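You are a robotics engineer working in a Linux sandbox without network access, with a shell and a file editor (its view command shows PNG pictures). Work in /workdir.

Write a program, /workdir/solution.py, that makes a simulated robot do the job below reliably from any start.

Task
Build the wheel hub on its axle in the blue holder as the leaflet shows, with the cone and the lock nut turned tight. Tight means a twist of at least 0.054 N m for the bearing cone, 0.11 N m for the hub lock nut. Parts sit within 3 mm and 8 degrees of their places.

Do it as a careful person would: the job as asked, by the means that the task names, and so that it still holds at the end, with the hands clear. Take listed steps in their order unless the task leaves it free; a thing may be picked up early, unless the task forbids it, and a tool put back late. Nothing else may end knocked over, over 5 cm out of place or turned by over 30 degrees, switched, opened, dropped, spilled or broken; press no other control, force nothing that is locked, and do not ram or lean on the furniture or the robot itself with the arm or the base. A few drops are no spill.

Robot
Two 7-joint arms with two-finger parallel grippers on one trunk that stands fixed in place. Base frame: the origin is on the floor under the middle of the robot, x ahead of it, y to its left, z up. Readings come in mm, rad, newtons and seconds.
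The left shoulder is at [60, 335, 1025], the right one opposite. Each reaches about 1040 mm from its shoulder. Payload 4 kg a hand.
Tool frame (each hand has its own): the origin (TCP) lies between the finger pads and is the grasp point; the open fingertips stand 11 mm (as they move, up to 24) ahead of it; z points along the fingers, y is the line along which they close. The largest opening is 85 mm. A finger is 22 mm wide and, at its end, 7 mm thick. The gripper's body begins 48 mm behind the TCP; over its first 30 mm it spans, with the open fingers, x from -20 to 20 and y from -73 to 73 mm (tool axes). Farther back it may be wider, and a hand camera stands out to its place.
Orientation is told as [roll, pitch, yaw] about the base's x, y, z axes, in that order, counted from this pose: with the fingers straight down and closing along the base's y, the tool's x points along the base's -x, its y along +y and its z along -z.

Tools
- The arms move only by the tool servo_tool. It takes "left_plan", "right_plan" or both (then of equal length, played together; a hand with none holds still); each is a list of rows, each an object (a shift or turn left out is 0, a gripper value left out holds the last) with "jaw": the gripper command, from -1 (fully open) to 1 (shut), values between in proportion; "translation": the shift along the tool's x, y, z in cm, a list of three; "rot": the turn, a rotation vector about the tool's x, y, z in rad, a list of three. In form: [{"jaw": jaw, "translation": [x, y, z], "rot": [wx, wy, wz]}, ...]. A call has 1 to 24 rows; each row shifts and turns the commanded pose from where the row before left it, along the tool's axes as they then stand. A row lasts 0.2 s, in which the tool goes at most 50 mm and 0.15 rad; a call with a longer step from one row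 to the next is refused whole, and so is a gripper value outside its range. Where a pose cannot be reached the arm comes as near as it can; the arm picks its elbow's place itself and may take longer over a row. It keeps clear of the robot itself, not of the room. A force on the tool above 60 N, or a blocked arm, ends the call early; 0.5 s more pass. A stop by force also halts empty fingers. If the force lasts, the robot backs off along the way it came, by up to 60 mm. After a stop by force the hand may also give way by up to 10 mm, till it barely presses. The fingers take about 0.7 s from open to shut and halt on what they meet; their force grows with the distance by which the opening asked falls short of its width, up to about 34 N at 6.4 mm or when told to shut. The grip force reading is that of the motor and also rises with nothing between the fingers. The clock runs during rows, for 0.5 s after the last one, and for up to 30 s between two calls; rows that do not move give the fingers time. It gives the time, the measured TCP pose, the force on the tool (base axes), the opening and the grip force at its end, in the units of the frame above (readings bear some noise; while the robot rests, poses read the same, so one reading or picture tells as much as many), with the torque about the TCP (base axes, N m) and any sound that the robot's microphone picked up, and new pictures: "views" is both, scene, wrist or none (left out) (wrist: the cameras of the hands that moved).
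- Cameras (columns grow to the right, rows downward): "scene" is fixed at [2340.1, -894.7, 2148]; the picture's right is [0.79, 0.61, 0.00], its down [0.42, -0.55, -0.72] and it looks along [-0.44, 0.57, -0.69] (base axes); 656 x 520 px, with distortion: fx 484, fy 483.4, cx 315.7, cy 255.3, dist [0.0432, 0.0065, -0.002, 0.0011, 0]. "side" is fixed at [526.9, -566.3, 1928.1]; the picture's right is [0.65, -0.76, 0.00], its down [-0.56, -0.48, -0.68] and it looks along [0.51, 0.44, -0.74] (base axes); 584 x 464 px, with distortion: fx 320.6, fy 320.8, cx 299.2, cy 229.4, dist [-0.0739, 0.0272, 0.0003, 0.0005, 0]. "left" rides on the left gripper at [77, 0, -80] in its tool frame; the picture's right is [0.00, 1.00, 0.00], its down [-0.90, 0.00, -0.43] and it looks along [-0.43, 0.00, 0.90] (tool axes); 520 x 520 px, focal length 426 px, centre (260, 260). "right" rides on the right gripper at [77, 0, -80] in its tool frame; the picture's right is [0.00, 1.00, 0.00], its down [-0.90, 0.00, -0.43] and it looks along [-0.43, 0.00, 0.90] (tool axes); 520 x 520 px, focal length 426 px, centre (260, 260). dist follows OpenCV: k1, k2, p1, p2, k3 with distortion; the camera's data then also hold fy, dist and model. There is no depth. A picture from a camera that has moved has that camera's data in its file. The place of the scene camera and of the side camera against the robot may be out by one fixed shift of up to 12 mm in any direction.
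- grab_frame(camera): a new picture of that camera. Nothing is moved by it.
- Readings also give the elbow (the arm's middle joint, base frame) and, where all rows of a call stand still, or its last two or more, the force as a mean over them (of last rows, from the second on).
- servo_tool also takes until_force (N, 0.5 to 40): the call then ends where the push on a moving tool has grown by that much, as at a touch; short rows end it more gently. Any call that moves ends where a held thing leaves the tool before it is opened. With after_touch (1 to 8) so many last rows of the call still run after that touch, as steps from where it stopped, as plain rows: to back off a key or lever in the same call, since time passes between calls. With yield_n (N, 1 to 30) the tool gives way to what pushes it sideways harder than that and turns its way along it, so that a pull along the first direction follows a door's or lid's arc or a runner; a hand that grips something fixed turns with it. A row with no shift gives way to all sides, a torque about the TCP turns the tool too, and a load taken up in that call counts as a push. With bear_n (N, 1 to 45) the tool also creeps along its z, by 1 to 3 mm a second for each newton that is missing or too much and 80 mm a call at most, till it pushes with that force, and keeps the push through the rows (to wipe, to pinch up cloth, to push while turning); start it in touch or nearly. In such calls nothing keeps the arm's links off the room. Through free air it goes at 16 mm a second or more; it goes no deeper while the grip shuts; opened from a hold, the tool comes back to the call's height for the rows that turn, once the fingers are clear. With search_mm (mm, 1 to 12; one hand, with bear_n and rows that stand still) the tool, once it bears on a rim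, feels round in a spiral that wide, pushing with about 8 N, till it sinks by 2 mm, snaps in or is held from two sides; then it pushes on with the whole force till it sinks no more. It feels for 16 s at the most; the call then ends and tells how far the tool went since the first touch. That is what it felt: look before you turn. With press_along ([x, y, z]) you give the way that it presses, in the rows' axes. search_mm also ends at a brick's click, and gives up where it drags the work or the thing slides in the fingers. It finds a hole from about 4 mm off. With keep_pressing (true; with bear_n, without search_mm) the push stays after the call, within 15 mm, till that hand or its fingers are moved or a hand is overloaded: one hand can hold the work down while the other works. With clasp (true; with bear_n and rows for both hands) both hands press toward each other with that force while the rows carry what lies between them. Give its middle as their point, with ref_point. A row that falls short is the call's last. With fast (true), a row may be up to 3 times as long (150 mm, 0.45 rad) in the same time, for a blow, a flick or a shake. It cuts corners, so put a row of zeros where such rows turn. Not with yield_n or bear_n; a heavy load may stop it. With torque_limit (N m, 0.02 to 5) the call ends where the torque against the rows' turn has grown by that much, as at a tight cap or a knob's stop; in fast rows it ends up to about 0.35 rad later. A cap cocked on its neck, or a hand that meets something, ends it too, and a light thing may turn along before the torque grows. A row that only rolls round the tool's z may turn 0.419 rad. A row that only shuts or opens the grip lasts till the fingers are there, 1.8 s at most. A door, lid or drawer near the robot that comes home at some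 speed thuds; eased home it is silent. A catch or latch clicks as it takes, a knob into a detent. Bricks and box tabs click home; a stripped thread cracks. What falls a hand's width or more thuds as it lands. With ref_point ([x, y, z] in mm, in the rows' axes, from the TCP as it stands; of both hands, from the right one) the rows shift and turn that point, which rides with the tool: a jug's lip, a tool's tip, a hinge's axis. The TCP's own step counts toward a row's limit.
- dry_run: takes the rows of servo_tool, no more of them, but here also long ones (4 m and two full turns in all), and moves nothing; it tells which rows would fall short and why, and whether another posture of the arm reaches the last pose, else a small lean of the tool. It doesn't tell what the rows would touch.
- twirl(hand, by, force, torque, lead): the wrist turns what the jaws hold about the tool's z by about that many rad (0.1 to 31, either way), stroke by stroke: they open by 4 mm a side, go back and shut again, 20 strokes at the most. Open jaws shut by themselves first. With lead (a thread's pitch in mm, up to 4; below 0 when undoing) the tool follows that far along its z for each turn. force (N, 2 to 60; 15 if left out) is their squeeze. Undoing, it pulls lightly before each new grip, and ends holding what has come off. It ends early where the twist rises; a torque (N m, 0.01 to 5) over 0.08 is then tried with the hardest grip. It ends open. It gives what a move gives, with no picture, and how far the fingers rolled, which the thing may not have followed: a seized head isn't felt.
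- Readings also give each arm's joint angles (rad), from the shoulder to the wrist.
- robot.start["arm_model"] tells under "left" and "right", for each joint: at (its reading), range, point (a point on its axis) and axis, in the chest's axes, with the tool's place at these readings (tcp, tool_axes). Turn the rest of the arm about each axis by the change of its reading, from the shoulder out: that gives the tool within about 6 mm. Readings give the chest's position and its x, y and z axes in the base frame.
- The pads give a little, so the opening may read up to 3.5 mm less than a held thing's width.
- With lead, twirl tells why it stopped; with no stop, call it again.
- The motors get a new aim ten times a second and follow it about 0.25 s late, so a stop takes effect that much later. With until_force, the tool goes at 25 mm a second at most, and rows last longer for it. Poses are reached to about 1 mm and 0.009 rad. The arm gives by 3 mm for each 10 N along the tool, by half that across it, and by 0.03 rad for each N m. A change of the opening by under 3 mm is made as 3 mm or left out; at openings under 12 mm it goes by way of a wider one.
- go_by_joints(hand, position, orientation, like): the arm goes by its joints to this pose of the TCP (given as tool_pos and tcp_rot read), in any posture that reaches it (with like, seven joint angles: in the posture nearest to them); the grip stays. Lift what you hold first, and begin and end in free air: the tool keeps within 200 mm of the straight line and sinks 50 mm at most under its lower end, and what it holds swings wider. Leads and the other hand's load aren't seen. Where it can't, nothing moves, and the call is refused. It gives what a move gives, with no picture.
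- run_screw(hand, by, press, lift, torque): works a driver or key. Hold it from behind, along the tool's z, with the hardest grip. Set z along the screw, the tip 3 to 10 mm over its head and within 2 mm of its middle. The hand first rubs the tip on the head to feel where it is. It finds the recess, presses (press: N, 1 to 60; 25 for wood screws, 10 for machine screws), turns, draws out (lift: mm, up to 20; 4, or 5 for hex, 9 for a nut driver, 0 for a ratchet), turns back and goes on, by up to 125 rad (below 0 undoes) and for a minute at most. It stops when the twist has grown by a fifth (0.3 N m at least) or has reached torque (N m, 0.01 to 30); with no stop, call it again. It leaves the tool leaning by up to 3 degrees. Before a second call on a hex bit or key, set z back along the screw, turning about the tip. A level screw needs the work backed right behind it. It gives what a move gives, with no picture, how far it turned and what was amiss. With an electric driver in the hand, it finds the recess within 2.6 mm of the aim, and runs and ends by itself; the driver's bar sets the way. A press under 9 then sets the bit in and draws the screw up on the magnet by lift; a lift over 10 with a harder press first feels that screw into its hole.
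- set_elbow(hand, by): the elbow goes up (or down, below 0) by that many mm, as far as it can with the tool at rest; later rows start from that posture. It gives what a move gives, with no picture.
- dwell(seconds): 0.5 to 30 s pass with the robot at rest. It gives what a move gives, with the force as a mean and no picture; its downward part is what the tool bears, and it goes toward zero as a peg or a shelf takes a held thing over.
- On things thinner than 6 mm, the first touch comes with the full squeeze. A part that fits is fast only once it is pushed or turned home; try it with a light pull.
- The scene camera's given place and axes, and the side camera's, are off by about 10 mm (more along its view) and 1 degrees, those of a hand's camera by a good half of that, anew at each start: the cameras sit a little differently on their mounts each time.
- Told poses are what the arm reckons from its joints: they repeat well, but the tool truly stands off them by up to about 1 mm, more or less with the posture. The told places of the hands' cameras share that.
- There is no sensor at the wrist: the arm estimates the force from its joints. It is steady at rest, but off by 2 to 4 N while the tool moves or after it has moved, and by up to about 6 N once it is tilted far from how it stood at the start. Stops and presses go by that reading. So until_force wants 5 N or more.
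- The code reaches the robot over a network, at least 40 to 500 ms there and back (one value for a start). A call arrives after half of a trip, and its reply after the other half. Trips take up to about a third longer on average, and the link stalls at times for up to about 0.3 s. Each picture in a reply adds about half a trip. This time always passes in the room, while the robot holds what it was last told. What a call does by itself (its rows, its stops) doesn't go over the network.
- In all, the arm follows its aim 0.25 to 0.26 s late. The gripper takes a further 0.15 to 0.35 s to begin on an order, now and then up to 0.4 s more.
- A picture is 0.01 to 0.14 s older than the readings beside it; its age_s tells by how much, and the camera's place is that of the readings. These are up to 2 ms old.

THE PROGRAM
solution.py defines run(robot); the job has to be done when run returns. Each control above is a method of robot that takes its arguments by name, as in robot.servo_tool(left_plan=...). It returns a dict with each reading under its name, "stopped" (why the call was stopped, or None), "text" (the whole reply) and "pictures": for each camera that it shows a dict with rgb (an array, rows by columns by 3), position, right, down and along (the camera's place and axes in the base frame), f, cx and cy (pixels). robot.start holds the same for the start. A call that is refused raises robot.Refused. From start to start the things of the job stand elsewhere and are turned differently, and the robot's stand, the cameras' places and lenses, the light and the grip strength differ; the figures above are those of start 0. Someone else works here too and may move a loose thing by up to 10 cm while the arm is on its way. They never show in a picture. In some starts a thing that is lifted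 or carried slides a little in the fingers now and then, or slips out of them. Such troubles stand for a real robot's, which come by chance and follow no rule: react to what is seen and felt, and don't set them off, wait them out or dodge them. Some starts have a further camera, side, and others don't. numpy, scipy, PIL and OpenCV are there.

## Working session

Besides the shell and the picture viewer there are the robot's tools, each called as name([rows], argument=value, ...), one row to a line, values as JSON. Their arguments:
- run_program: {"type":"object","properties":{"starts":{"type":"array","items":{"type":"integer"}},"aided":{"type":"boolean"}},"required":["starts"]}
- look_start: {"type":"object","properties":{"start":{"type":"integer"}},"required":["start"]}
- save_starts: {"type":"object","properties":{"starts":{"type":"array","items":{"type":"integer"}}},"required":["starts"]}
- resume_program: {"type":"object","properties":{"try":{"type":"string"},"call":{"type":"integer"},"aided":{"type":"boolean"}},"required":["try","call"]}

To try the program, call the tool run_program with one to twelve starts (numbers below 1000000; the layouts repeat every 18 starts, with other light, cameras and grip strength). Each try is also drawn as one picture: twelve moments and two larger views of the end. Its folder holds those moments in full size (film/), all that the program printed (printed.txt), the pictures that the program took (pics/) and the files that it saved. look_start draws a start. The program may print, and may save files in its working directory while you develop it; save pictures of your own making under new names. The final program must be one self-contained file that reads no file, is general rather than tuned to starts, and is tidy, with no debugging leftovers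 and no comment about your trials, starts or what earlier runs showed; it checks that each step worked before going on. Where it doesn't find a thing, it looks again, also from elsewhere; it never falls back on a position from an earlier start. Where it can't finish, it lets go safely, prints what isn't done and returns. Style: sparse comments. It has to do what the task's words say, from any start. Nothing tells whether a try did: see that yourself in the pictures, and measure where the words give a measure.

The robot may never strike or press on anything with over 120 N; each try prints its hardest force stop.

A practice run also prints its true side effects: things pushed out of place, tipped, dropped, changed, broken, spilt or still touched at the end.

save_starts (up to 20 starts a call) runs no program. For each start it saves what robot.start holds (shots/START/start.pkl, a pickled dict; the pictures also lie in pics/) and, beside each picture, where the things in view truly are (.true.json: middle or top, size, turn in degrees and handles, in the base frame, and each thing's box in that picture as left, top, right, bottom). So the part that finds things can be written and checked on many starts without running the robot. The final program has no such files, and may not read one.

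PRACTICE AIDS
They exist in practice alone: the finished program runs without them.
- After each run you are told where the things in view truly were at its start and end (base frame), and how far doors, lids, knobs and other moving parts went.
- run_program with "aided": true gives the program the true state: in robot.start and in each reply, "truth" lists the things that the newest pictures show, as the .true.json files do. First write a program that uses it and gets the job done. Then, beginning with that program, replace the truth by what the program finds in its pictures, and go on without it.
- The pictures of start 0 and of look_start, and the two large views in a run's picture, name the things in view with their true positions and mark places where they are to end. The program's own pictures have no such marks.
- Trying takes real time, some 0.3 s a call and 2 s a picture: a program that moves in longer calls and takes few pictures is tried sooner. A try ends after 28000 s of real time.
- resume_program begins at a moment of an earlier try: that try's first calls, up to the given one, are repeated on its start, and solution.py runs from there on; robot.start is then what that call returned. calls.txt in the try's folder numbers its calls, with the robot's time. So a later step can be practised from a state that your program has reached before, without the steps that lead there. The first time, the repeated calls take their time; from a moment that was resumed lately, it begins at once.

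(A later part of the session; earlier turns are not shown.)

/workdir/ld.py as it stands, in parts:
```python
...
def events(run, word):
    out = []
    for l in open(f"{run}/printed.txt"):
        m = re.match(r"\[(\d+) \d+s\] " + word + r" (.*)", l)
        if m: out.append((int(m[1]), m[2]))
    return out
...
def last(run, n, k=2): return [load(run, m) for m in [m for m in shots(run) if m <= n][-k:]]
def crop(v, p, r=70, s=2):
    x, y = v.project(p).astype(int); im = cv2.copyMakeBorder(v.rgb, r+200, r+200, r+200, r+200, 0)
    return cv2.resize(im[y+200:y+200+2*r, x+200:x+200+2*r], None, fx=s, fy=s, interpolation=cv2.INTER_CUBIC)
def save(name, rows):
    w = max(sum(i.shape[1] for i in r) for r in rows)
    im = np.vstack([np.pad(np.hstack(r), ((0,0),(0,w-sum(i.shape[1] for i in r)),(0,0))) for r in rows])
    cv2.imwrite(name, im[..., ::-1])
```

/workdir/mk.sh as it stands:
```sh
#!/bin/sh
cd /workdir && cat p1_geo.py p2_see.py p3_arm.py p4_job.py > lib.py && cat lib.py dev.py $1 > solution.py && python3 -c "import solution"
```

```bash
cd /workdir && cat p4_job.py
```

```text
# The job

# Each step: the part, the height of its foot over the axle's lower end once it is on, the height at which
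# the fingers let it go, and how much too high it may then show.
STEPS = [(AXLE, 0, 0, 2.5), (RING, 37, 37, 3), (CAGE, 42.5, 47, 6), (SHELL, 39.7, 39.7, 3), (CAGE, 96, 110.5, 15),
         (RING, 103, 111.5, 15), (CONE, 99, 99, 9), (SPACER, 117, 122.5, 4), (NUT, 128, 128, 4)]
# The turns that bring a part home at 1 mm a turn, the twist that is asked for, and the least that will do.
THREADS = {CONE: (4, 0.14, 0.085), NUT: (6, 0.18, 0.13)}


class Unfinished(Exception):
    pass


class Slipped(Exception):
    pass


class Job:
    def __init__(self, robot):
        self.robot, self.arm, self.camera = robot, Arm(robot, "left"), Camera()
        self.bench, self.todo, self.held = 750.0, list(STEPS), None
        self.fixed, self.stack, self.loose = [], [], {}

    # Getting about

    def obstacles(self, without=None):
        cylinders = self.fixed + self.stack
        for part, places in self.loose.items():
            cylinders += [(*p[:2], max(part.radius, 10), p[2] + part.height) for p in places if p is not without]
        return cylinders

    def relief(self, margin, without=None):
        return Relief(self.obstacles(without), self.bench, margin)

    def check_hold(self):
        if self.held and (self.arm.opening < 3 or "left the tool" in (self.arm.stopped or "")):
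            raise Slipped

    def travel(self, pos, yaw, tilt):
        """Goes to the pose, rising over what stands in the way."""
        arm, relief, points = self.arm, self.relief(16), hand_points(self.arm.opening)
        if self.held:
            points = np.vstack([points, self.foot + grid([self.held.radius + 6] * 2 + [0], 5) @ self.part_axes.T])
        n = int(max(apart(pos, arm.aim) / 10, abs(yaw - arm.yaw) / 0.07, abs(tilt - arm.tilt) / 0.07)) + 2
        path, yaws, tilts = (np.linspace(a, b, n) for a, b in ((arm.aim, pos), (arm.yaw, yaw), (arm.tilt, tilt)))
        need = np.array([relief.lowest(p, points @ attitude(y, t).T) + 14 for p, y, t in zip(path, yaws, tilts)])
        steps = np.abs(np.arange(n) - np.arange(n)[:, None])
        path[:, 2] = np.maximum(path[:, 2], (need - 12 * np.maximum(steps - 2, 0)).max(1))
        poses = [(path[i], yaws[i], tilts[i]) for i in sorted({*range(0, n, 2), n - 1})] + [(pos, yaw, tilt)]
        if path[0, 2] > arm.aim[2] + 10:
            arm.follow(poses[:1], 25)
            self.check_hold()
        arrived = arm.follow(poses[1:])
        self.check_hold()
        return arrived

    def picture(self):
        return View(self.robot.grab_frame(camera="left")["pictures"]["left"], self.camera, self.arm.opening)

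    def look(self, eye, yaw, tilt):
        """A picture with the camera at `eye`, or as little above it as is safe."""
        axes = attitude(yaw, tilt)
        pos = eye - axes @ CAMERA_AT
        pos[2] = max(pos[2], self.relief(16).lowest(pos, hand_points(self.arm.opening) @ axes.T) + 14)
        self.travel(pos, yaw, tilt)
        return self.picture()

    def inspect(self, target, yaw, tilt, distance=170):
        """Two close pictures of a point, from the left and the right."""
        axes = attitude(yaw, tilt)
        eye = target - axes @ CAMERA_AXES[:, 2] * distance + 40 * heading_vector(yaw) * tilt / LEAN
        return [self.look(eye + side * axes[:, 1], yaw, tilt) for side in (45, -45)]

    # Finding things

    def overview(self, across=0):
        self.arm.grip(85)
        views = []
        for along in (270, 110, -50, -210):
            eye = self.holder + turn(self.heading * UP) @ [along, across, 410 - 0.4 * abs(across)]
            views.append(self.look(eye, outward(eye), LEAN))
        return views

    def map_bench(self):
        arm, start = self.arm, self.robot.start
        Arm(self.robot, "right").move([380, -450, 1100])
        views = [View(start["pictures"]["left"], self.camera, arm.opening)]
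        arm.move([*arm.aim[:2], max(arm.aim[2], 1055)])
        for angle in (-0.4, 0.4, 1.0, -0.9):
            if spot_holder(views, self.bench):
                break
            pos = SHOULDER + 600 * heading_vector(angle) + 35 * UP
            arm.move(pos, outward(pos), LEAN)
            views.append(self.picture())
        if not spot_holder(views, self.bench):
            raise Unfinished("the blue holder is not in sight")
        middle, _ = spot_holder(views, self.bench)
        pos = SHOULDER + min(610, apart(middle, SHOULDER)) * heading_vector(outward(middle) - np.pi) + 30 * UP
        for spin in np.array([2.2, 1.1, 0]) * np.sign(arm.yaw - outward(arm.aim)):
            arm.move(pos, outward(pos) + spin, 0)
            views.append(self.picture())
        self.holder, heading = spot_holder(views, self.bench)
        left = outward(self.holder) - np.pi / 2
        self.heading = left + wrap(heading - left, np.pi)
        above = self.overview()
        views += above
        self.bench, agreeing = calibrate(views, self.camera, self.bench)
        if agreeing < 100:
            raise Unfinished("the hand's camera could not be calibrated")
        pixels = np.vstack([v.logs[::4, ::4].reshape(-1, 3) for v in above])
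        self.camera.bench_colour = np.median(pixels[pixels[:, 1] > 0.15], axis=0)
        self.holder, _ = spot_holder(views, self.bench)
        for span in (14, 2):
            self.holder, fit = locate(above[1:], HOLDER, self.holder, [span, span, 0], turn(self.heading * UP))
            self.heading = best_turn(above[1:], HOLDER, self.holder, self.heading + np.arange(-0.12, 0.12, 0.01))
        debug("holder", self.holder, fit, np.degrees(self.heading), self.camera.mount, agreeing)
        if fit < 0.2:
            raise Unfinished("the holder's jaws were not made out")
        self.fixed = [(*p[:2], 9, p[2] + 12) for p in find_leaflet(views, self.bench, self.heading)]
        debug("leaflet", np.mean(self.fixed, 0))
        plate = self.holder + grid([48, 24, 0], 12) @ turn(self.heading * UP).T
        self.fixed += [(*p[:2], 10, self.bench + 13) for p in plate] + [(*self.holder[:2], 19, self.bench + 49)]
        self.take_stock(above)

    def measure_holder(self):
        self.arm.grip(60)
        views = self.inspect(self.holder + 44 * UP, outward(self.holder), 0.0)
        self.holder, fit = locate(views, HOLDER_TOP, self.holder, [3, 3, 0], turn(self.heading * UP))
        debug("bore", self.holder, fit)
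        self.base = self.holder + 27 * UP
        self.tip = self.base + AXLE.height * UP
        self.hub_yaw = min(outward(self.tip) + np.arange(-2.0, 2.01, 0.25), key=lambda y: strain(self.tip, y, LEAN))
        self.view_hub()

    def take_stock(self, views):
        self.above, wanted = views, [step[0] for step in self.todo]
        self.loose = {part: [p for p in find(views, part, self.holder, 420, self.bench)
                             if apart(p, self.holder) > 22][:wanted.count(part)] for part in wanted}
        debug("stock", {p.name: [q.round().tolist() for q in v] for p, v in self.loose.items()})

    def free_spot(self):
        """A place on the bare bench, in easy reach and with room round it."""
        spots, things = self.holder + grid([240, 240, 0], 15), np.array(self.obstacles())
        bare = sum(weight * np.max([v.share("bare", spots, grid([size, size, 0], size / 5)) for v in self.above], 0)
                   for size, weight in ((35, 400), (70, 100)))
        room = (apart(spots[:, None], things[:, :3]) - things[:, 2] - 0.3 * (things[:, 3] - self.bench)).min(1)
        reach = np.array([strain(spot + 50 * UP, outward(spot), 0.0) for spot in spots])
        return spots[np.argmax(bare + 2 * np.minimum(room, 70) - reach - 0.05 * apart(spots, self.holder))]

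    def view_hub(self):
        self.arm.grip(60)
        self.hub_views = self.inspect(self.base + 121 * UP, self.hub_yaw, LEAN, 185)

    def on_axis(self, height):
        return self.base + (self.tip - self.base) * height / AXLE.height

    def measure_hub(self, part, seat):
        """Measures the axle's tip anew, and gives the place of the part that came on last."""
        tip, fit = locate(self.hub_views, tip_outline, self.base + AXLE.height * UP, [3, 3, 6 if part is AXLE else 3])
        debug("tip", tip - self.base, fit)
        if fit > 0.25:
            self.tip[:2] = tip[:2]
        place, fit = locate(self.hub_views, part.outline, self.on_axis(seat + 4), [3, 3, 8])
        debug("seen", part.name, place - self.on_axis(seat), fit)
        return place

    # Picking up

    def lies_flat(self, part, place):
        return part.height < 10 and place[2] < self.bench + LEVELS[1] + 3

    def grip_pose(self, part, place, yaw, tilt):
        across, depth = -3 * tilt / LEAN, {AXLE: 12, SHELL: 11}.get(part, 5)
        if self.lies_flat(part, place):
            across, depth = -8 * np.sign(tilt), (part.grip - 0.7 - 3 * np.sin(abs(tilt))) / np.cos(tilt)
        return place + part.grip * UP - attitude(yaw, tilt) @ [across, 0, tip_ahead(2 * part.radius) - depth]

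    def plan_grip(self, part, place, tilts, failed, flats=None):
        """The (cost, yaw, tilt) of the best way to take the part; `tilts` holds the cost of each tilt."""
        tight, roomy, flat = self.relief(2.5, place), self.relief(9, place), self.lies_flat(part, place)
        points = np.vstack([hand_points(2 * part.radius + gap) for gap in (0, 14)])
        yaws = outward(place) + np.arange(-2.6, 2.61, 0.13)
        if flats is not None:
            yaws = np.unique(np.round(yaws - wrap(yaws + np.pi / 2 - flats, np.pi / 3), 3))
        ways = []
        for yaw, tilt in itertools.product(yaws, tilts):
            pos, riding = self.grip_pose(part, place, yaw, tilt), points @ attitude(yaw, tilt).T
            cost = strain(pos + 25 * UP, yaw, tilt) + tilts[tilt] + flat * (20 + 60 * abs(tilt))
            cost += 80 * ramp(tight.lowest(pos, riding) - pos[2], 0, 8)
            cost += 15 * ramp(roomy.lowest(pos, riding) - pos[2], -2, 20)
            cost += sum(25 * ramp(abs(yaw - other), 0.7, 0.2) for other in failed)
            ways.append((cost, yaw, tilt))
        return min(ways)

    def close_look(self, part, place, yaw, tilt):
        """Looks for the part near where it was seen last; gives its place, and the pictures."""
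        self.arm.grip(max(60, 2 * part.radius + 24))
        top = place + (110 if part is AXLE else part.face) * UP
        views = self.inspect(top, yaw, tilt, 200 if part is AXLE else 160 + 1.5 * part.radius)
        places = [p for p in find(views, part, place, 40, self.bench) if apart(p, place) < 20]
        if not places:
            return None, views
        found = places[0]
        found[2] = self.bench + LEVELS[np.abs(self.bench + LEVELS - found[2]).argmin()]
        return locate(views, part.outline, found, [2.5, 2.5, 0])[0], views

    def fetch(self, part, tilts):
        """Finds such a part and lifts it."""
        failed, sweeps = [], itertools.cycle((0, -110, 90))
        for _ in range(10):
            if not self.loose[part]:
                self.take_stock(self.overview(next(sweeps)))
                continue
            (_, yaw, tilt), place = min(((self.plan_grip(part, p, tilts, failed), p) for p in self.loose[part]),
                                        key=lambda way: way[0])
            found, views = self.close_look(part, place, yaw, tilt)
            debug("close", part.name, place, found)
            if found is None:
                self.loose[part] = []
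                continue
            place[:] = found
            flats = best_turn(views, hexagon(17, 8), place, np.arange(0, np.pi / 3, 0.03)) if part is NUT else None
            cost, yaw, tilt = self.plan_grip(part, place, tilts, failed, flats)
            debug("grip", cost, yaw - outward(place), tilt)
            if part is AXLE:
                block = best_turn(views, rectangle(70, 70, 0), place, self.heading + np.arange(-0.78, 0.78, 0.02))
                self.axle_yaw = yaw + self.heading - block
                debug("block", np.degrees(block))
            if self.take(part, place, yaw, tilt):
                self.loose[part] = [p for p in self.loose[part] if p is not place]
                self.arm.follow([(self.arm.aim + lift * UP, yaw, tilt) for lift in (2, 5, 9, 14, 20, 27, 35)])
                return self.check_hold()
            failed.append(yaw)
        raise Unfinished(f"the {part.name} could not be found or picked up")

    def take(self, part, place, yaw, tilt):
        arm, width = self.arm, 2 * part.radius
        pos = self.grip_pose(part, place, yaw, tilt)
        hover = pos + (part.height - part.grip + 22) * UP
        arm.grip(width + 14)
        if not self.travel(hover, yaw, tilt):
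            return False
        arm.settle(np.zeros(3), hover)
        arm.move(arm.aim + pos - hover, step=3, until_force=10)
        debug("down", arm.pos - pos, arm.stopped)
        if arm.pos[2] > pos[2] + 3 or not width - 4 < arm.grip(0) < width + 3:
            debug("missed", arm.opening)
            arm.grip(width + 14)
            arm.move(hover, step=10)
            return False
        self.held, self.foot, self.part_axes = part, arm.axes.T @ (place - arm.pos), arm.axes.T @ turn(yaw * UP)
        return True

    def measure_hold(self):
        """Sees how the part really lies in the fingers; gives the tilt that holds it upright, or None."""
        part, view = self.held, self.picture()
        middle = self.foot + self.part_axes[:, 2] * part.grip
        fits = []
        for pitch in np.arange(-0.24, 0.241, 0.015 if part is AXLE else 0.04):
            axes = turn([0, pitch, 0]) @ self.part_axes
            guess = view.tcp + view.tool_axes @ (middle - axes[:, 2] * part.grip)
            place, fit = locate([view], part.outline, guess, [6, 1.2, 6], view.tool_axes @ axes)
            shift = np.linalg.norm(place - guess)
            fits.append((fit - 0.25 * abs(pitch) - 0.006 * shift, place, axes, fit, pitch, place - guess))
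        _, place, axes, fit, pitch, shift = max(fits, key=lambda f: f[0])
        debug("hold", part.name, fit, pitch, shift, self.arm.opening)
        if fit < 0.25:
            return None
        self.foot, self.part_axes = view.tool_axes.T @ (place - view.tcp), axes
        return np.arctan2(axes[0, 2], -axes[2, 2])

    # Handling the held part

    def foot_now(self):
        return self.arm.pos + self.arm.axes @ self.foot

    def carry(self, goal, yaw, tilt):
        return self.travel(goal - attitude(yaw, tilt) @ self.foot, yaw, tilt)

    def lower(self, goal, step=1.2, force=8):
        """Lowers the held part's foot to the goal, or till it touches; gives how far it stays above."""
        self.arm.move(self.arm.aim + goal - self.foot_now(), step=step, until_force=force)
        self.check_hold()
        debug("lower", self.foot_now() - goal, self.foot_now()[2] - self.base[2], bool(self.arm.stopped))
        return self.foot_now()[2] - goal[2]

    def wiggle(self, radius):
        """Circles the held part under a light push, so that it finds its seat."""
        arm = self.arm
        spiral = [radius * t * heading_vector(4 * np.pi * t) for t in np.linspace(0, 1, 20)] + [np.zeros(3)]
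        arm.follow([(arm.aim + s, arm.yaw, arm.tilt) for s in spiral], bear_n=6, press_along=(-UP @ arm.aim_axes).tolist())
        arm.resync()
        self.check_hold()
        debug("wiggle", self.foot_now() - self.base, self.arm.stopped)

    def let_go(self):
        width, self.held = 2 * self.held.radius, None
        self.arm.grip(width + 14)
        self.arm.move(self.arm.aim + 40 * UP, step=15)

    def set_aside(self):
        """Stands the held part on a free place of the bench."""
        part, spot = self.held, self.free_spot()
        debug("aside", part.name, spot)
        self.carry(spot + 20 * UP, outward(spot), self.arm.tilt)
        self.carry(spot + 15 * UP, outward(spot), self.measure_hold() or self.arm.tilt)
        self.lower(spot - 3 * UP)
        self.let_go()
        self.loose[part].append(spot)

    def after_slip(self):
        """Clears the hand; tells whether the part was lost over the holder."""
        part, near = self.held, apart(self.foot_now(), self.holder) < 20
        debug("SLIP", part.name, self.foot_now(), self.foot_now() - self.base, self.arm.opening)
        self.let_go()
        self.loose[part] = []
        return near

    def engage(self, mouth, yaw, depth):
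        """Brings the held part's foot in at `mouth`, by `depth`; tries round about where it stands on a rim."""
        arm = self.arm
        for shift in [np.zeros(3)] * 2 + [r * heading_vector(a * np.pi / 3) for r in (1.8, 3.2) for a in range(6)]:
            self.carry(mouth + 20 * UP + 40 * heading_vector(yaw), yaw, arm.tilt)
            tilt = self.measure_hold()
            if tilt is None:
                return False
            self.carry(mouth + shift + 4 * UP, yaw, tilt)
            arm.settle(self.foot, mouth + shift + 3 * UP)
            self.check_hold()
            if self.lower(mouth + shift - depth * UP) < depth - 5:
                return True
            arm.move(arm.aim + 8 * UP, step=4)
            self.check_hold()
        return False

    # The steps

    def clear_holder(self):
        """Moves a cone out of the way that the built hub would shut in."""
        for _ in range(3):
            if not any(apart(p, self.holder) < 75 for p in self.loose[CONE]):
                return
            try:
                self.fetch(CONE, {0.0: 0, 0.25: 5, LEAN: 10})
                self.set_aside()
            except Slipped:
                self.after_slip()
                self.take_stock(self.overview())

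    def sink_axle(self):
        """Lowers the axle into the bore, turning it to and fro till its nut goes between the jaws."""
        arm = self.arm
        for twist in (0.16, 0.16, -0.48, -0.16, -0.16, -0.16, -0.16, -0.16, 0):
            if self.lower(self.base - 3 * UP) < 5.5:
                break
            arm.move(arm.aim + 3 * UP, step=3)
            axes = attitude(arm.yaw + twist, arm.tilt)
            arm.move(arm.aim + (arm.aim_axes - axes) @ self.foot, arm.yaw + twist)
            self.check_hold()

    def slide_down(self, release):
        if self.arm.tilt < 0.35:
            release = max(release, 90 - self.held.grip)
        goal = self.on_axis(release)
        if 100 < release < 115:
            goal[:2] = self.cup[:2]
        if self.foot_now()[2] > goal[2] + 15:
            self.lower(self.on_axis(release + 12), step=4, force=10)
        if self.lower(goal - 2.5 * UP) > 4.5:
            self.wiggle(1.8)

    def bring(self, part, seat):
        """Fetches the part and starts it on the axle, or the axle in the holder."""
        if part is AXLE:
            self.fetch(part, {0.0: 0, 0.25: 15, LEAN: 30})
            yaw = outward(self.holder) + wrap(self.axle_yaw - outward(self.holder), np.pi / 3)
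            return self.engage(self.base + 17 * UP, yaw, 10)
        deep = seat + part.grip < 90
        self.fetch(part, {LEAN: 0, 0.0: 40} if deep else {LEAN: 0, 0.65: 4, 0.25: 5, 0.0: 10})
        return self.engage(self.tip, self.hub_yaw, 14 if part is SHELL else 10)

    def put_on(self, part, seat, release, slack):
        before, place = self.hub_views, None
        for _ in range(8):
            sure = False
            try:
                if place is None and not self.bring(part, seat):
                    self.set_aside()
                    continue
                if place is None or self.take(part, place, self.hub_yaw, 0.0 if part is AXLE else LEAN):
                    self.sink_axle() if part is AXLE else self.slide_down(release)
                    self.let_go()
                    sure = True
            except Slipped:
                if not self.after_slip():
                    continue
            self.stack.append((*self.base[:2], part.radius + 1, self.base[2] + seat + part.height))
            self.view_hub()
            points = self.on_axis(seat) + part.inside
            change = np.median([np.linalg.norm(a.looks(points) - b.looks(points), axis=1)
                                for a, b in zip(before, self.hub_views)])
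            debug("change", change)
            place = self.measure_hub(part, seat) if change > (0.15 if sure else 0.25) else None
            if place is not None and place[2] < self.base[2] + seat + slack:
                if part is SHELL:
                    self.cup = place
                return
        raise Unfinished(f"the {part.name} would not go to its place")

    def twirl(self, pos, angle, torque):
        """Turns what stands between the fingers; gives the turns made, and whether the twist stopped them."""
        arm = self.arm
        arm.move(pos, tilt=0.0, step=8)
        arm.settle(np.zeros(3), pos)
        reply = self.robot.twirl(hand="left", by=angle, lead=float(np.sign(angle)), torque=torque)
        arm.note(reply)
        arm.jaw = 1 - 2 * arm.opening / 85
        arm.resync()
        debug("twirl", arm.pos - pos, arm.yaw - outward(pos), arm.opening, arm.stopped, reply["fingers rolled"])
        return abs(reply["fingers rolled"]) / (2 * np.pi), "twist" in (arm.stopped or "")

    def screw_down(self, part, start):
        arm, (needed, torque, least) = self.arm, THREADS[part]
        seat = start - needed
        for _ in range(4):
            pos = self.on_axis(seat + part.height - 5.5) + tip_ahead(2 * part.radius) * UP
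            arm.grip(2 * part.radius + 12)
            self.travel(pos + 35 * UP, outward(pos), 0.0)
            total = stops = 0
            while stops < 2 and total < needed + 2.5:
                turns, stopped = self.twirl(pos, 2 * np.pi, torque)
                total, stops = total + max(turns, 0.2), (stops + 1) * stopped
            arm.move(arm.aim + 40 * UP, step=15)
            self.view_hub()
            place = self.measure_hub(part, seat)
            home = place[2] < self.base[2] + seat + 2.2
            if home and stops == 2:
                return
            if home:
                torque = max(least, 0.8 * torque)
            elif self.take(part, place, self.hub_yaw, 0.0):
                if stops:
                    self.twirl(arm.aim, -2 * np.pi, 0.25)
                else:
                    self.wiggle(2.5)
                self.let_go()
        raise Unfinished(f"the {part.name} did not come tight")

    def build(self):
        self.map_bench()
        self.measure_holder()
        self.clear_holder()
        while self.todo:
            part, seat, release, slack = self.todo[0]
            self.put_on(part, seat, release, slack)
            if part in THREADS:
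                self.screw_down(part, seat)
            self.todo.pop(0)

    def withdraw(self):
        try:
            if self.held:
                self.set_aside()
        except Slipped:
            self.after_slip()
        self.arm.move([*self.arm.aim[:2], max(self.arm.aim[2], self.bench + 310)], step=25)


def run(robot):
    job = Job(robot)
    try:
        job.build()
        print("The hub is built, with the cone and the lock nut tight.")
    except (Unfinished, Slipped, robot.Refused) as trouble:
        print(f"Stopped: {trouble}. Not done: {', '.join(step[0].name for step in job.todo)}.")
    job.withdraw()
```

```bash
cd /workdir && ./mk.sh && grep -h "DROP\|GONE\|FLOOR\|REAL" runs/025_start20[0-6]/printed.txt && cat > t5.py <<'E'
from ld import *
import sys
rows=[]
for run in sys.argv[1:]:
    for n, txt in events(run, "DROP"):
        vs = last(run, n, 4)
        c = np.array(re.findall(r"[-\d.]+", txt.split("|")[1])[:3], float)
        rows.append([crop(v, c, 75, 1.3) for v in vs])
rows = [sum(rows[i:i+2], []) for i in range(0, len(rows), 2)]
save("v/drops.png", rows)
E
python3 t5.py runs/025_start200 runs/025_start201
```

```text
[44 76s] DROP bearing cone | [700. 208. 759.] 73 [742.0, 777.0] 39.306
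[71 116s] DROP hub shell | [689. 296. 778.] 90 [741.0, 815.0] 121.139
[98 159s] DROP lock nut | [713. -92. 764.] 180 [760.0, 768.0] 39.804
[118 191s] FLOOR brass spacer
[140 225s] DROP ball cage | [706. -92. 770.] 151 [757.0, 782.0] 19.313
[162 259s] DROP dust ring | [595. -97. 759.] 24 [749.0, 768.0] 37.433
[187 296s] DROP ball cage | [689. -35. 772.] 44 [757.0, 787.0] 4.384
[213 336s] DROP dust ring | [603. -20. 762.] 0 [760.0, 765.0] 26.364
[233 369s] FLOOR axle
[43 70s] DROP bearing cone | [619.  29. 761.] 180 [750.0, 772.0] 54.699
[61 100s] FLOOR hub shell
[87 141s] DROP lock nut | [ 631. -239.  754.] 180 [750.0, 758.0] 51.0
[109 176s] DROP brass spacer | [543. -75. 752.] 0 [750.0, 755.0] 112.295
[133 212s] DROP ball cage | [ 656. -137.  771.] 0 [768.0, 775.0] 2.671
[159 252s] DROP dust ring | [520. -80. 755.] 10 [749.0, 761.0] 93.694
[184 289s] DROP ball cage | [674. -89. 772.] 44 [757.0, 787.0] 3.43
[207 324s] DROP dust ring | [ 620. -119.  771.] 34 [756.0, 786.0] 8.315
[227 360s] FLOOR axle
[42 69s] DROP bearing cone | [799.  22. 759.] 73 [743.0, 776.0] 123.362
[64 105s] DROP hub shell | [659. 168. 778.] 90 [739.0, 817.0] 76.3
[90 145s] DROP lock nut | [ 755. -151.  775.] 30 [765.0, 784.0] 6.837
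[116 184s] DROP brass spacer | [ 691. -144.  762.] 180 [760.0, 765.0] 21.059
[142 221s] DROP ball cage | [ 711. -111.  772.] 137 [760.0, 784.0] 25.439
[168 259s] DROP dust ring | [637. -79. 759.] 24 [747.0, 770.0] 32.669
[191 292s] DROP ball cage | [683. -36. 763.] 180 [760.0, 767.0] 35.169
[214 327s] DROP dust ring | [ 697. -109.  774.] 18 [765.0, 783.0] 2.815
[250 387s] DROP axle | [605. 225. 760.] 94 [742.0, 778.0] 81.48
[40 76s] DROP bearing cone | [630. 417. 761.] 180 [750.0, 772.0] 74.319
[67 123s] DROP hub shell | [524. 661. 778.] 90 [740.0, 816.0] 68.878
[92 168s] DROP lock nut | [654. 302. 768.] 90 [756.0, 781.0] 60.069
[118 213s] DROP brass spacer | [638. 219. 762.] 180 [760.0, 765.0] 33.696
[144 258s] DROP ball cage | [570. 314. 772.] 44 [757.0, 787.0] 4.214
[169 302s] DROP dust ring | [531. 284. 771.] 37 [756.0, 787.0] 2.088
[193 348s] DROP ball cage | [569. 267. 763.] 180 [760.0, 767.0] 29.737
[219 394s] DROP dust ring | [543. 249. 767.] 16 [759.0, 774.0] 19.164
[250 455s] FLOOR axle
[40 70s] DROP bearing cone | [ 695. -178.  771.] 0 [760.0, 782.0] 0.852
[66 113s] DROP hub shell | [829.  89. 778.] 90 [738.0, 818.0] 63.196
[91 156s] DROP lock nut | [670. -91. 768.] 90 [760.0, 777.0] 63.722
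[117 198s] DROP brass spacer | [ 605. -113.  762.] 0 [760.0, 765.0] 9.059
[143 239s] DROP ball cage | [703. -86. 771.] 35 [759.0, 782.0] 6.973
[169 281s] DROP dust ring | [669. -47. 770.] 0 [768.0, 773.0] 1.905
[195 324s] DROP ball cage | [ 667. -145.  770.] 148 [758.0, 782.0] 32.477
[219 363s] DROP dust ring | [650. -81. 771.] 37 [757.0, 786.0] 6.984
[245 408s] DROP axle | [776. 294. 759.] 93 [740.0, 777.0] 167.584
```

View /workdir/v/drops.png

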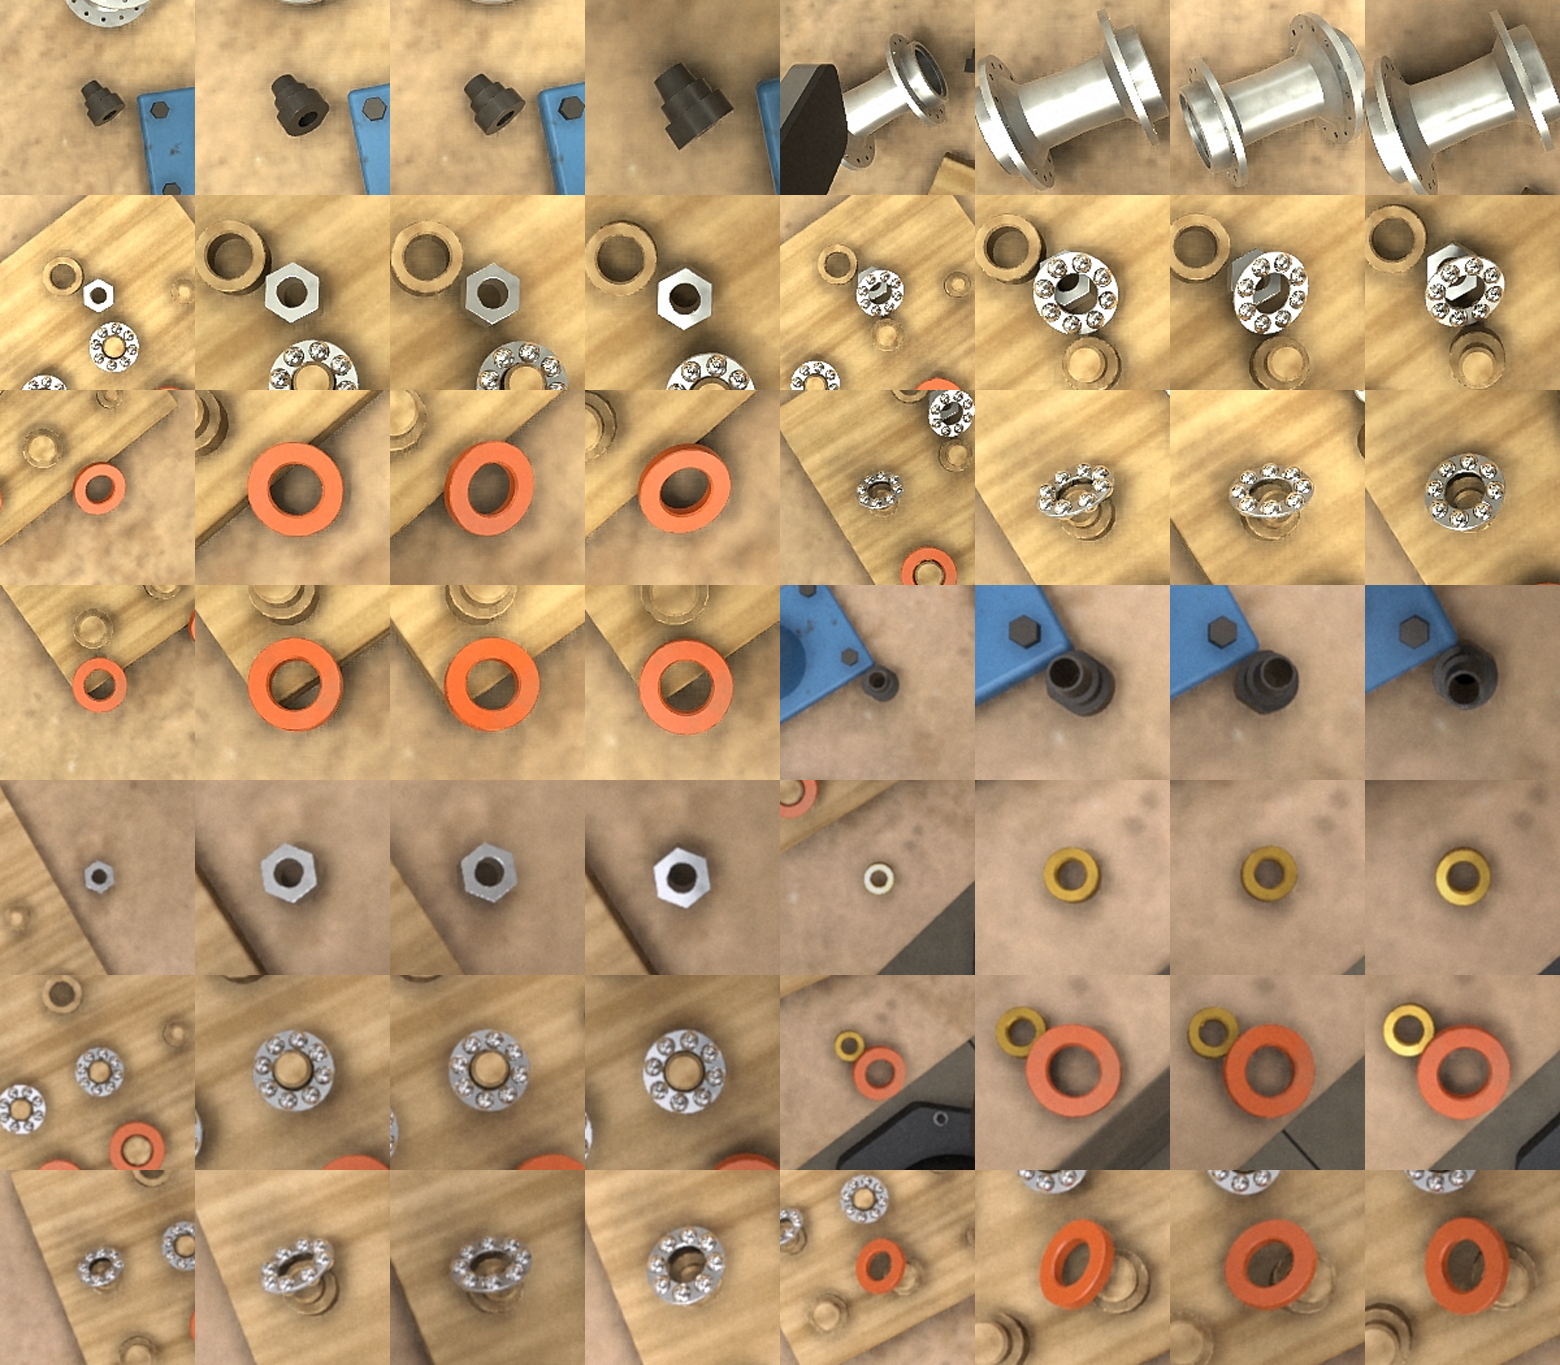

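```bash
cd /workdir && cat > t5.py <<'E'
from ld import *
run="runs/025_start203"
n=events(run,"OVER")[0][0]
vs=last(run,n,4)
for x in vs[1].d["truth"]: print(x)
n0=events(run,"holder")[0][0]
v0=last(run,n0,4)
save("v/o.png",[[v.rgb for v in v0[1:]],[v.rgb for v in vs[1:]]])
E
python3 t5.py
```

```text
Traceback (most recent call last):
  File "/workdir/t5.py", line 3, in <module>
    n=events(run,"OVER")[0][0]
      ~~~~~~~~~~~~~~~~~~^^^
IndexError: list index out of range
```

View /workdir/v/o.png

```text
The path /workdir/v/o.png does not exist. Please provide a valid path.
```

```bash
cd /workdir && sed -i 's/word + r" (.\*)"/word + r" ?(.*)"/' ld.py && python3 t5.py
```

```text
{'name': 'hub axle', 'centre': [605.0, 225.0, 760.0], 'size': [21.0, 21.0, 146.0], 'yaw': -96.0, 'tilt': 94, 'foot_top_z': [742.0, 778.0]}
{'name': 'dust ring', 'centre': [637.0, -79.0, 759.0], 'size': [32.0, 32.0, 5.0], 'yaw': -23.0, 'tilt': 24, 'foot_top_z': [747.0, 770.0]}
{'name': 'ball cage', 'centre': [683.0, -36.0, 763.0], 'size': [28.0, 28.0, 7.0], 'yaw': -158.0, 'tilt': 180, 'foot_top_z': [760.0, 767.0]}
{'name': 'hub shell', 'centre': [659.0, 168.0, 778.0], 'size': [56.0, 56.0, 66.0], 'yaw': 74.0, 'tilt': 90, 'foot_top_z': [739.0, 817.0]}
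{'name': 'ball cage', 'centre': [713.0, -101.0, 763.0], 'size': [28.0, 28.0, 7.0], 'yaw': -79.0, 'tilt': 180, 'foot_top_z': [760.0, 767.0]}
{'name': 'dust ring', 'centre': [697.0, -109.0, 774.0], 'size': [32.0, 32.0, 5.0], 'yaw': -68.0, 'tilt': 18, 'foot_top_z': [765.0, 783.0]}
{'name': 'brass spacer', 'centre': [691.0, -139.0, 762.0], 'size': [18.0, 18.0, 5.0], 'yaw': 169.0, 'tilt': 180, 'foot_top_z': [760.0, 765.0]}
{'name': 'bearing cone', 'centre': [799.0, 22.0, 759.0], 'size': [21.0, 21.0, 22.0], 'yaw': 1.0, 'tilt': 73, 'foot_top_z': [743.0, 776.0]}
{'name': 'hub lock nut', 'centre': [754.0, -151.0, 775.0], 'size': [17.0, 20.0, 8.0], 'yaw': -53.0, 'tilt': 30, 'foot_top_z': [765.0, 784.0]}
{'name': 'axle block', 'centre': [700.0, 215.0, 764.0], 'size': [70.0, 70.0, 28.0], 'yaw': -112.0, 'tilt': 0, 'foot_top_z': [750.0, 777.0]}
{'name': 'leaflet', 'centre': [678.0, 557.0, 883.0], 'size': [420.0, 193.0, 265.0], 'yaw': -72.0, 'tilt': 0, 'foot_top_z': [750.0, 1015.0]}
{'name': 'hub parts board', 'centre': [739.0, -100.0, 762.0], 'size': [160.0, 160.0, 24.0], 'yaw': -70.0, 'tilt': 0, 'foot_top_z': [750.0, 774.0]}
```

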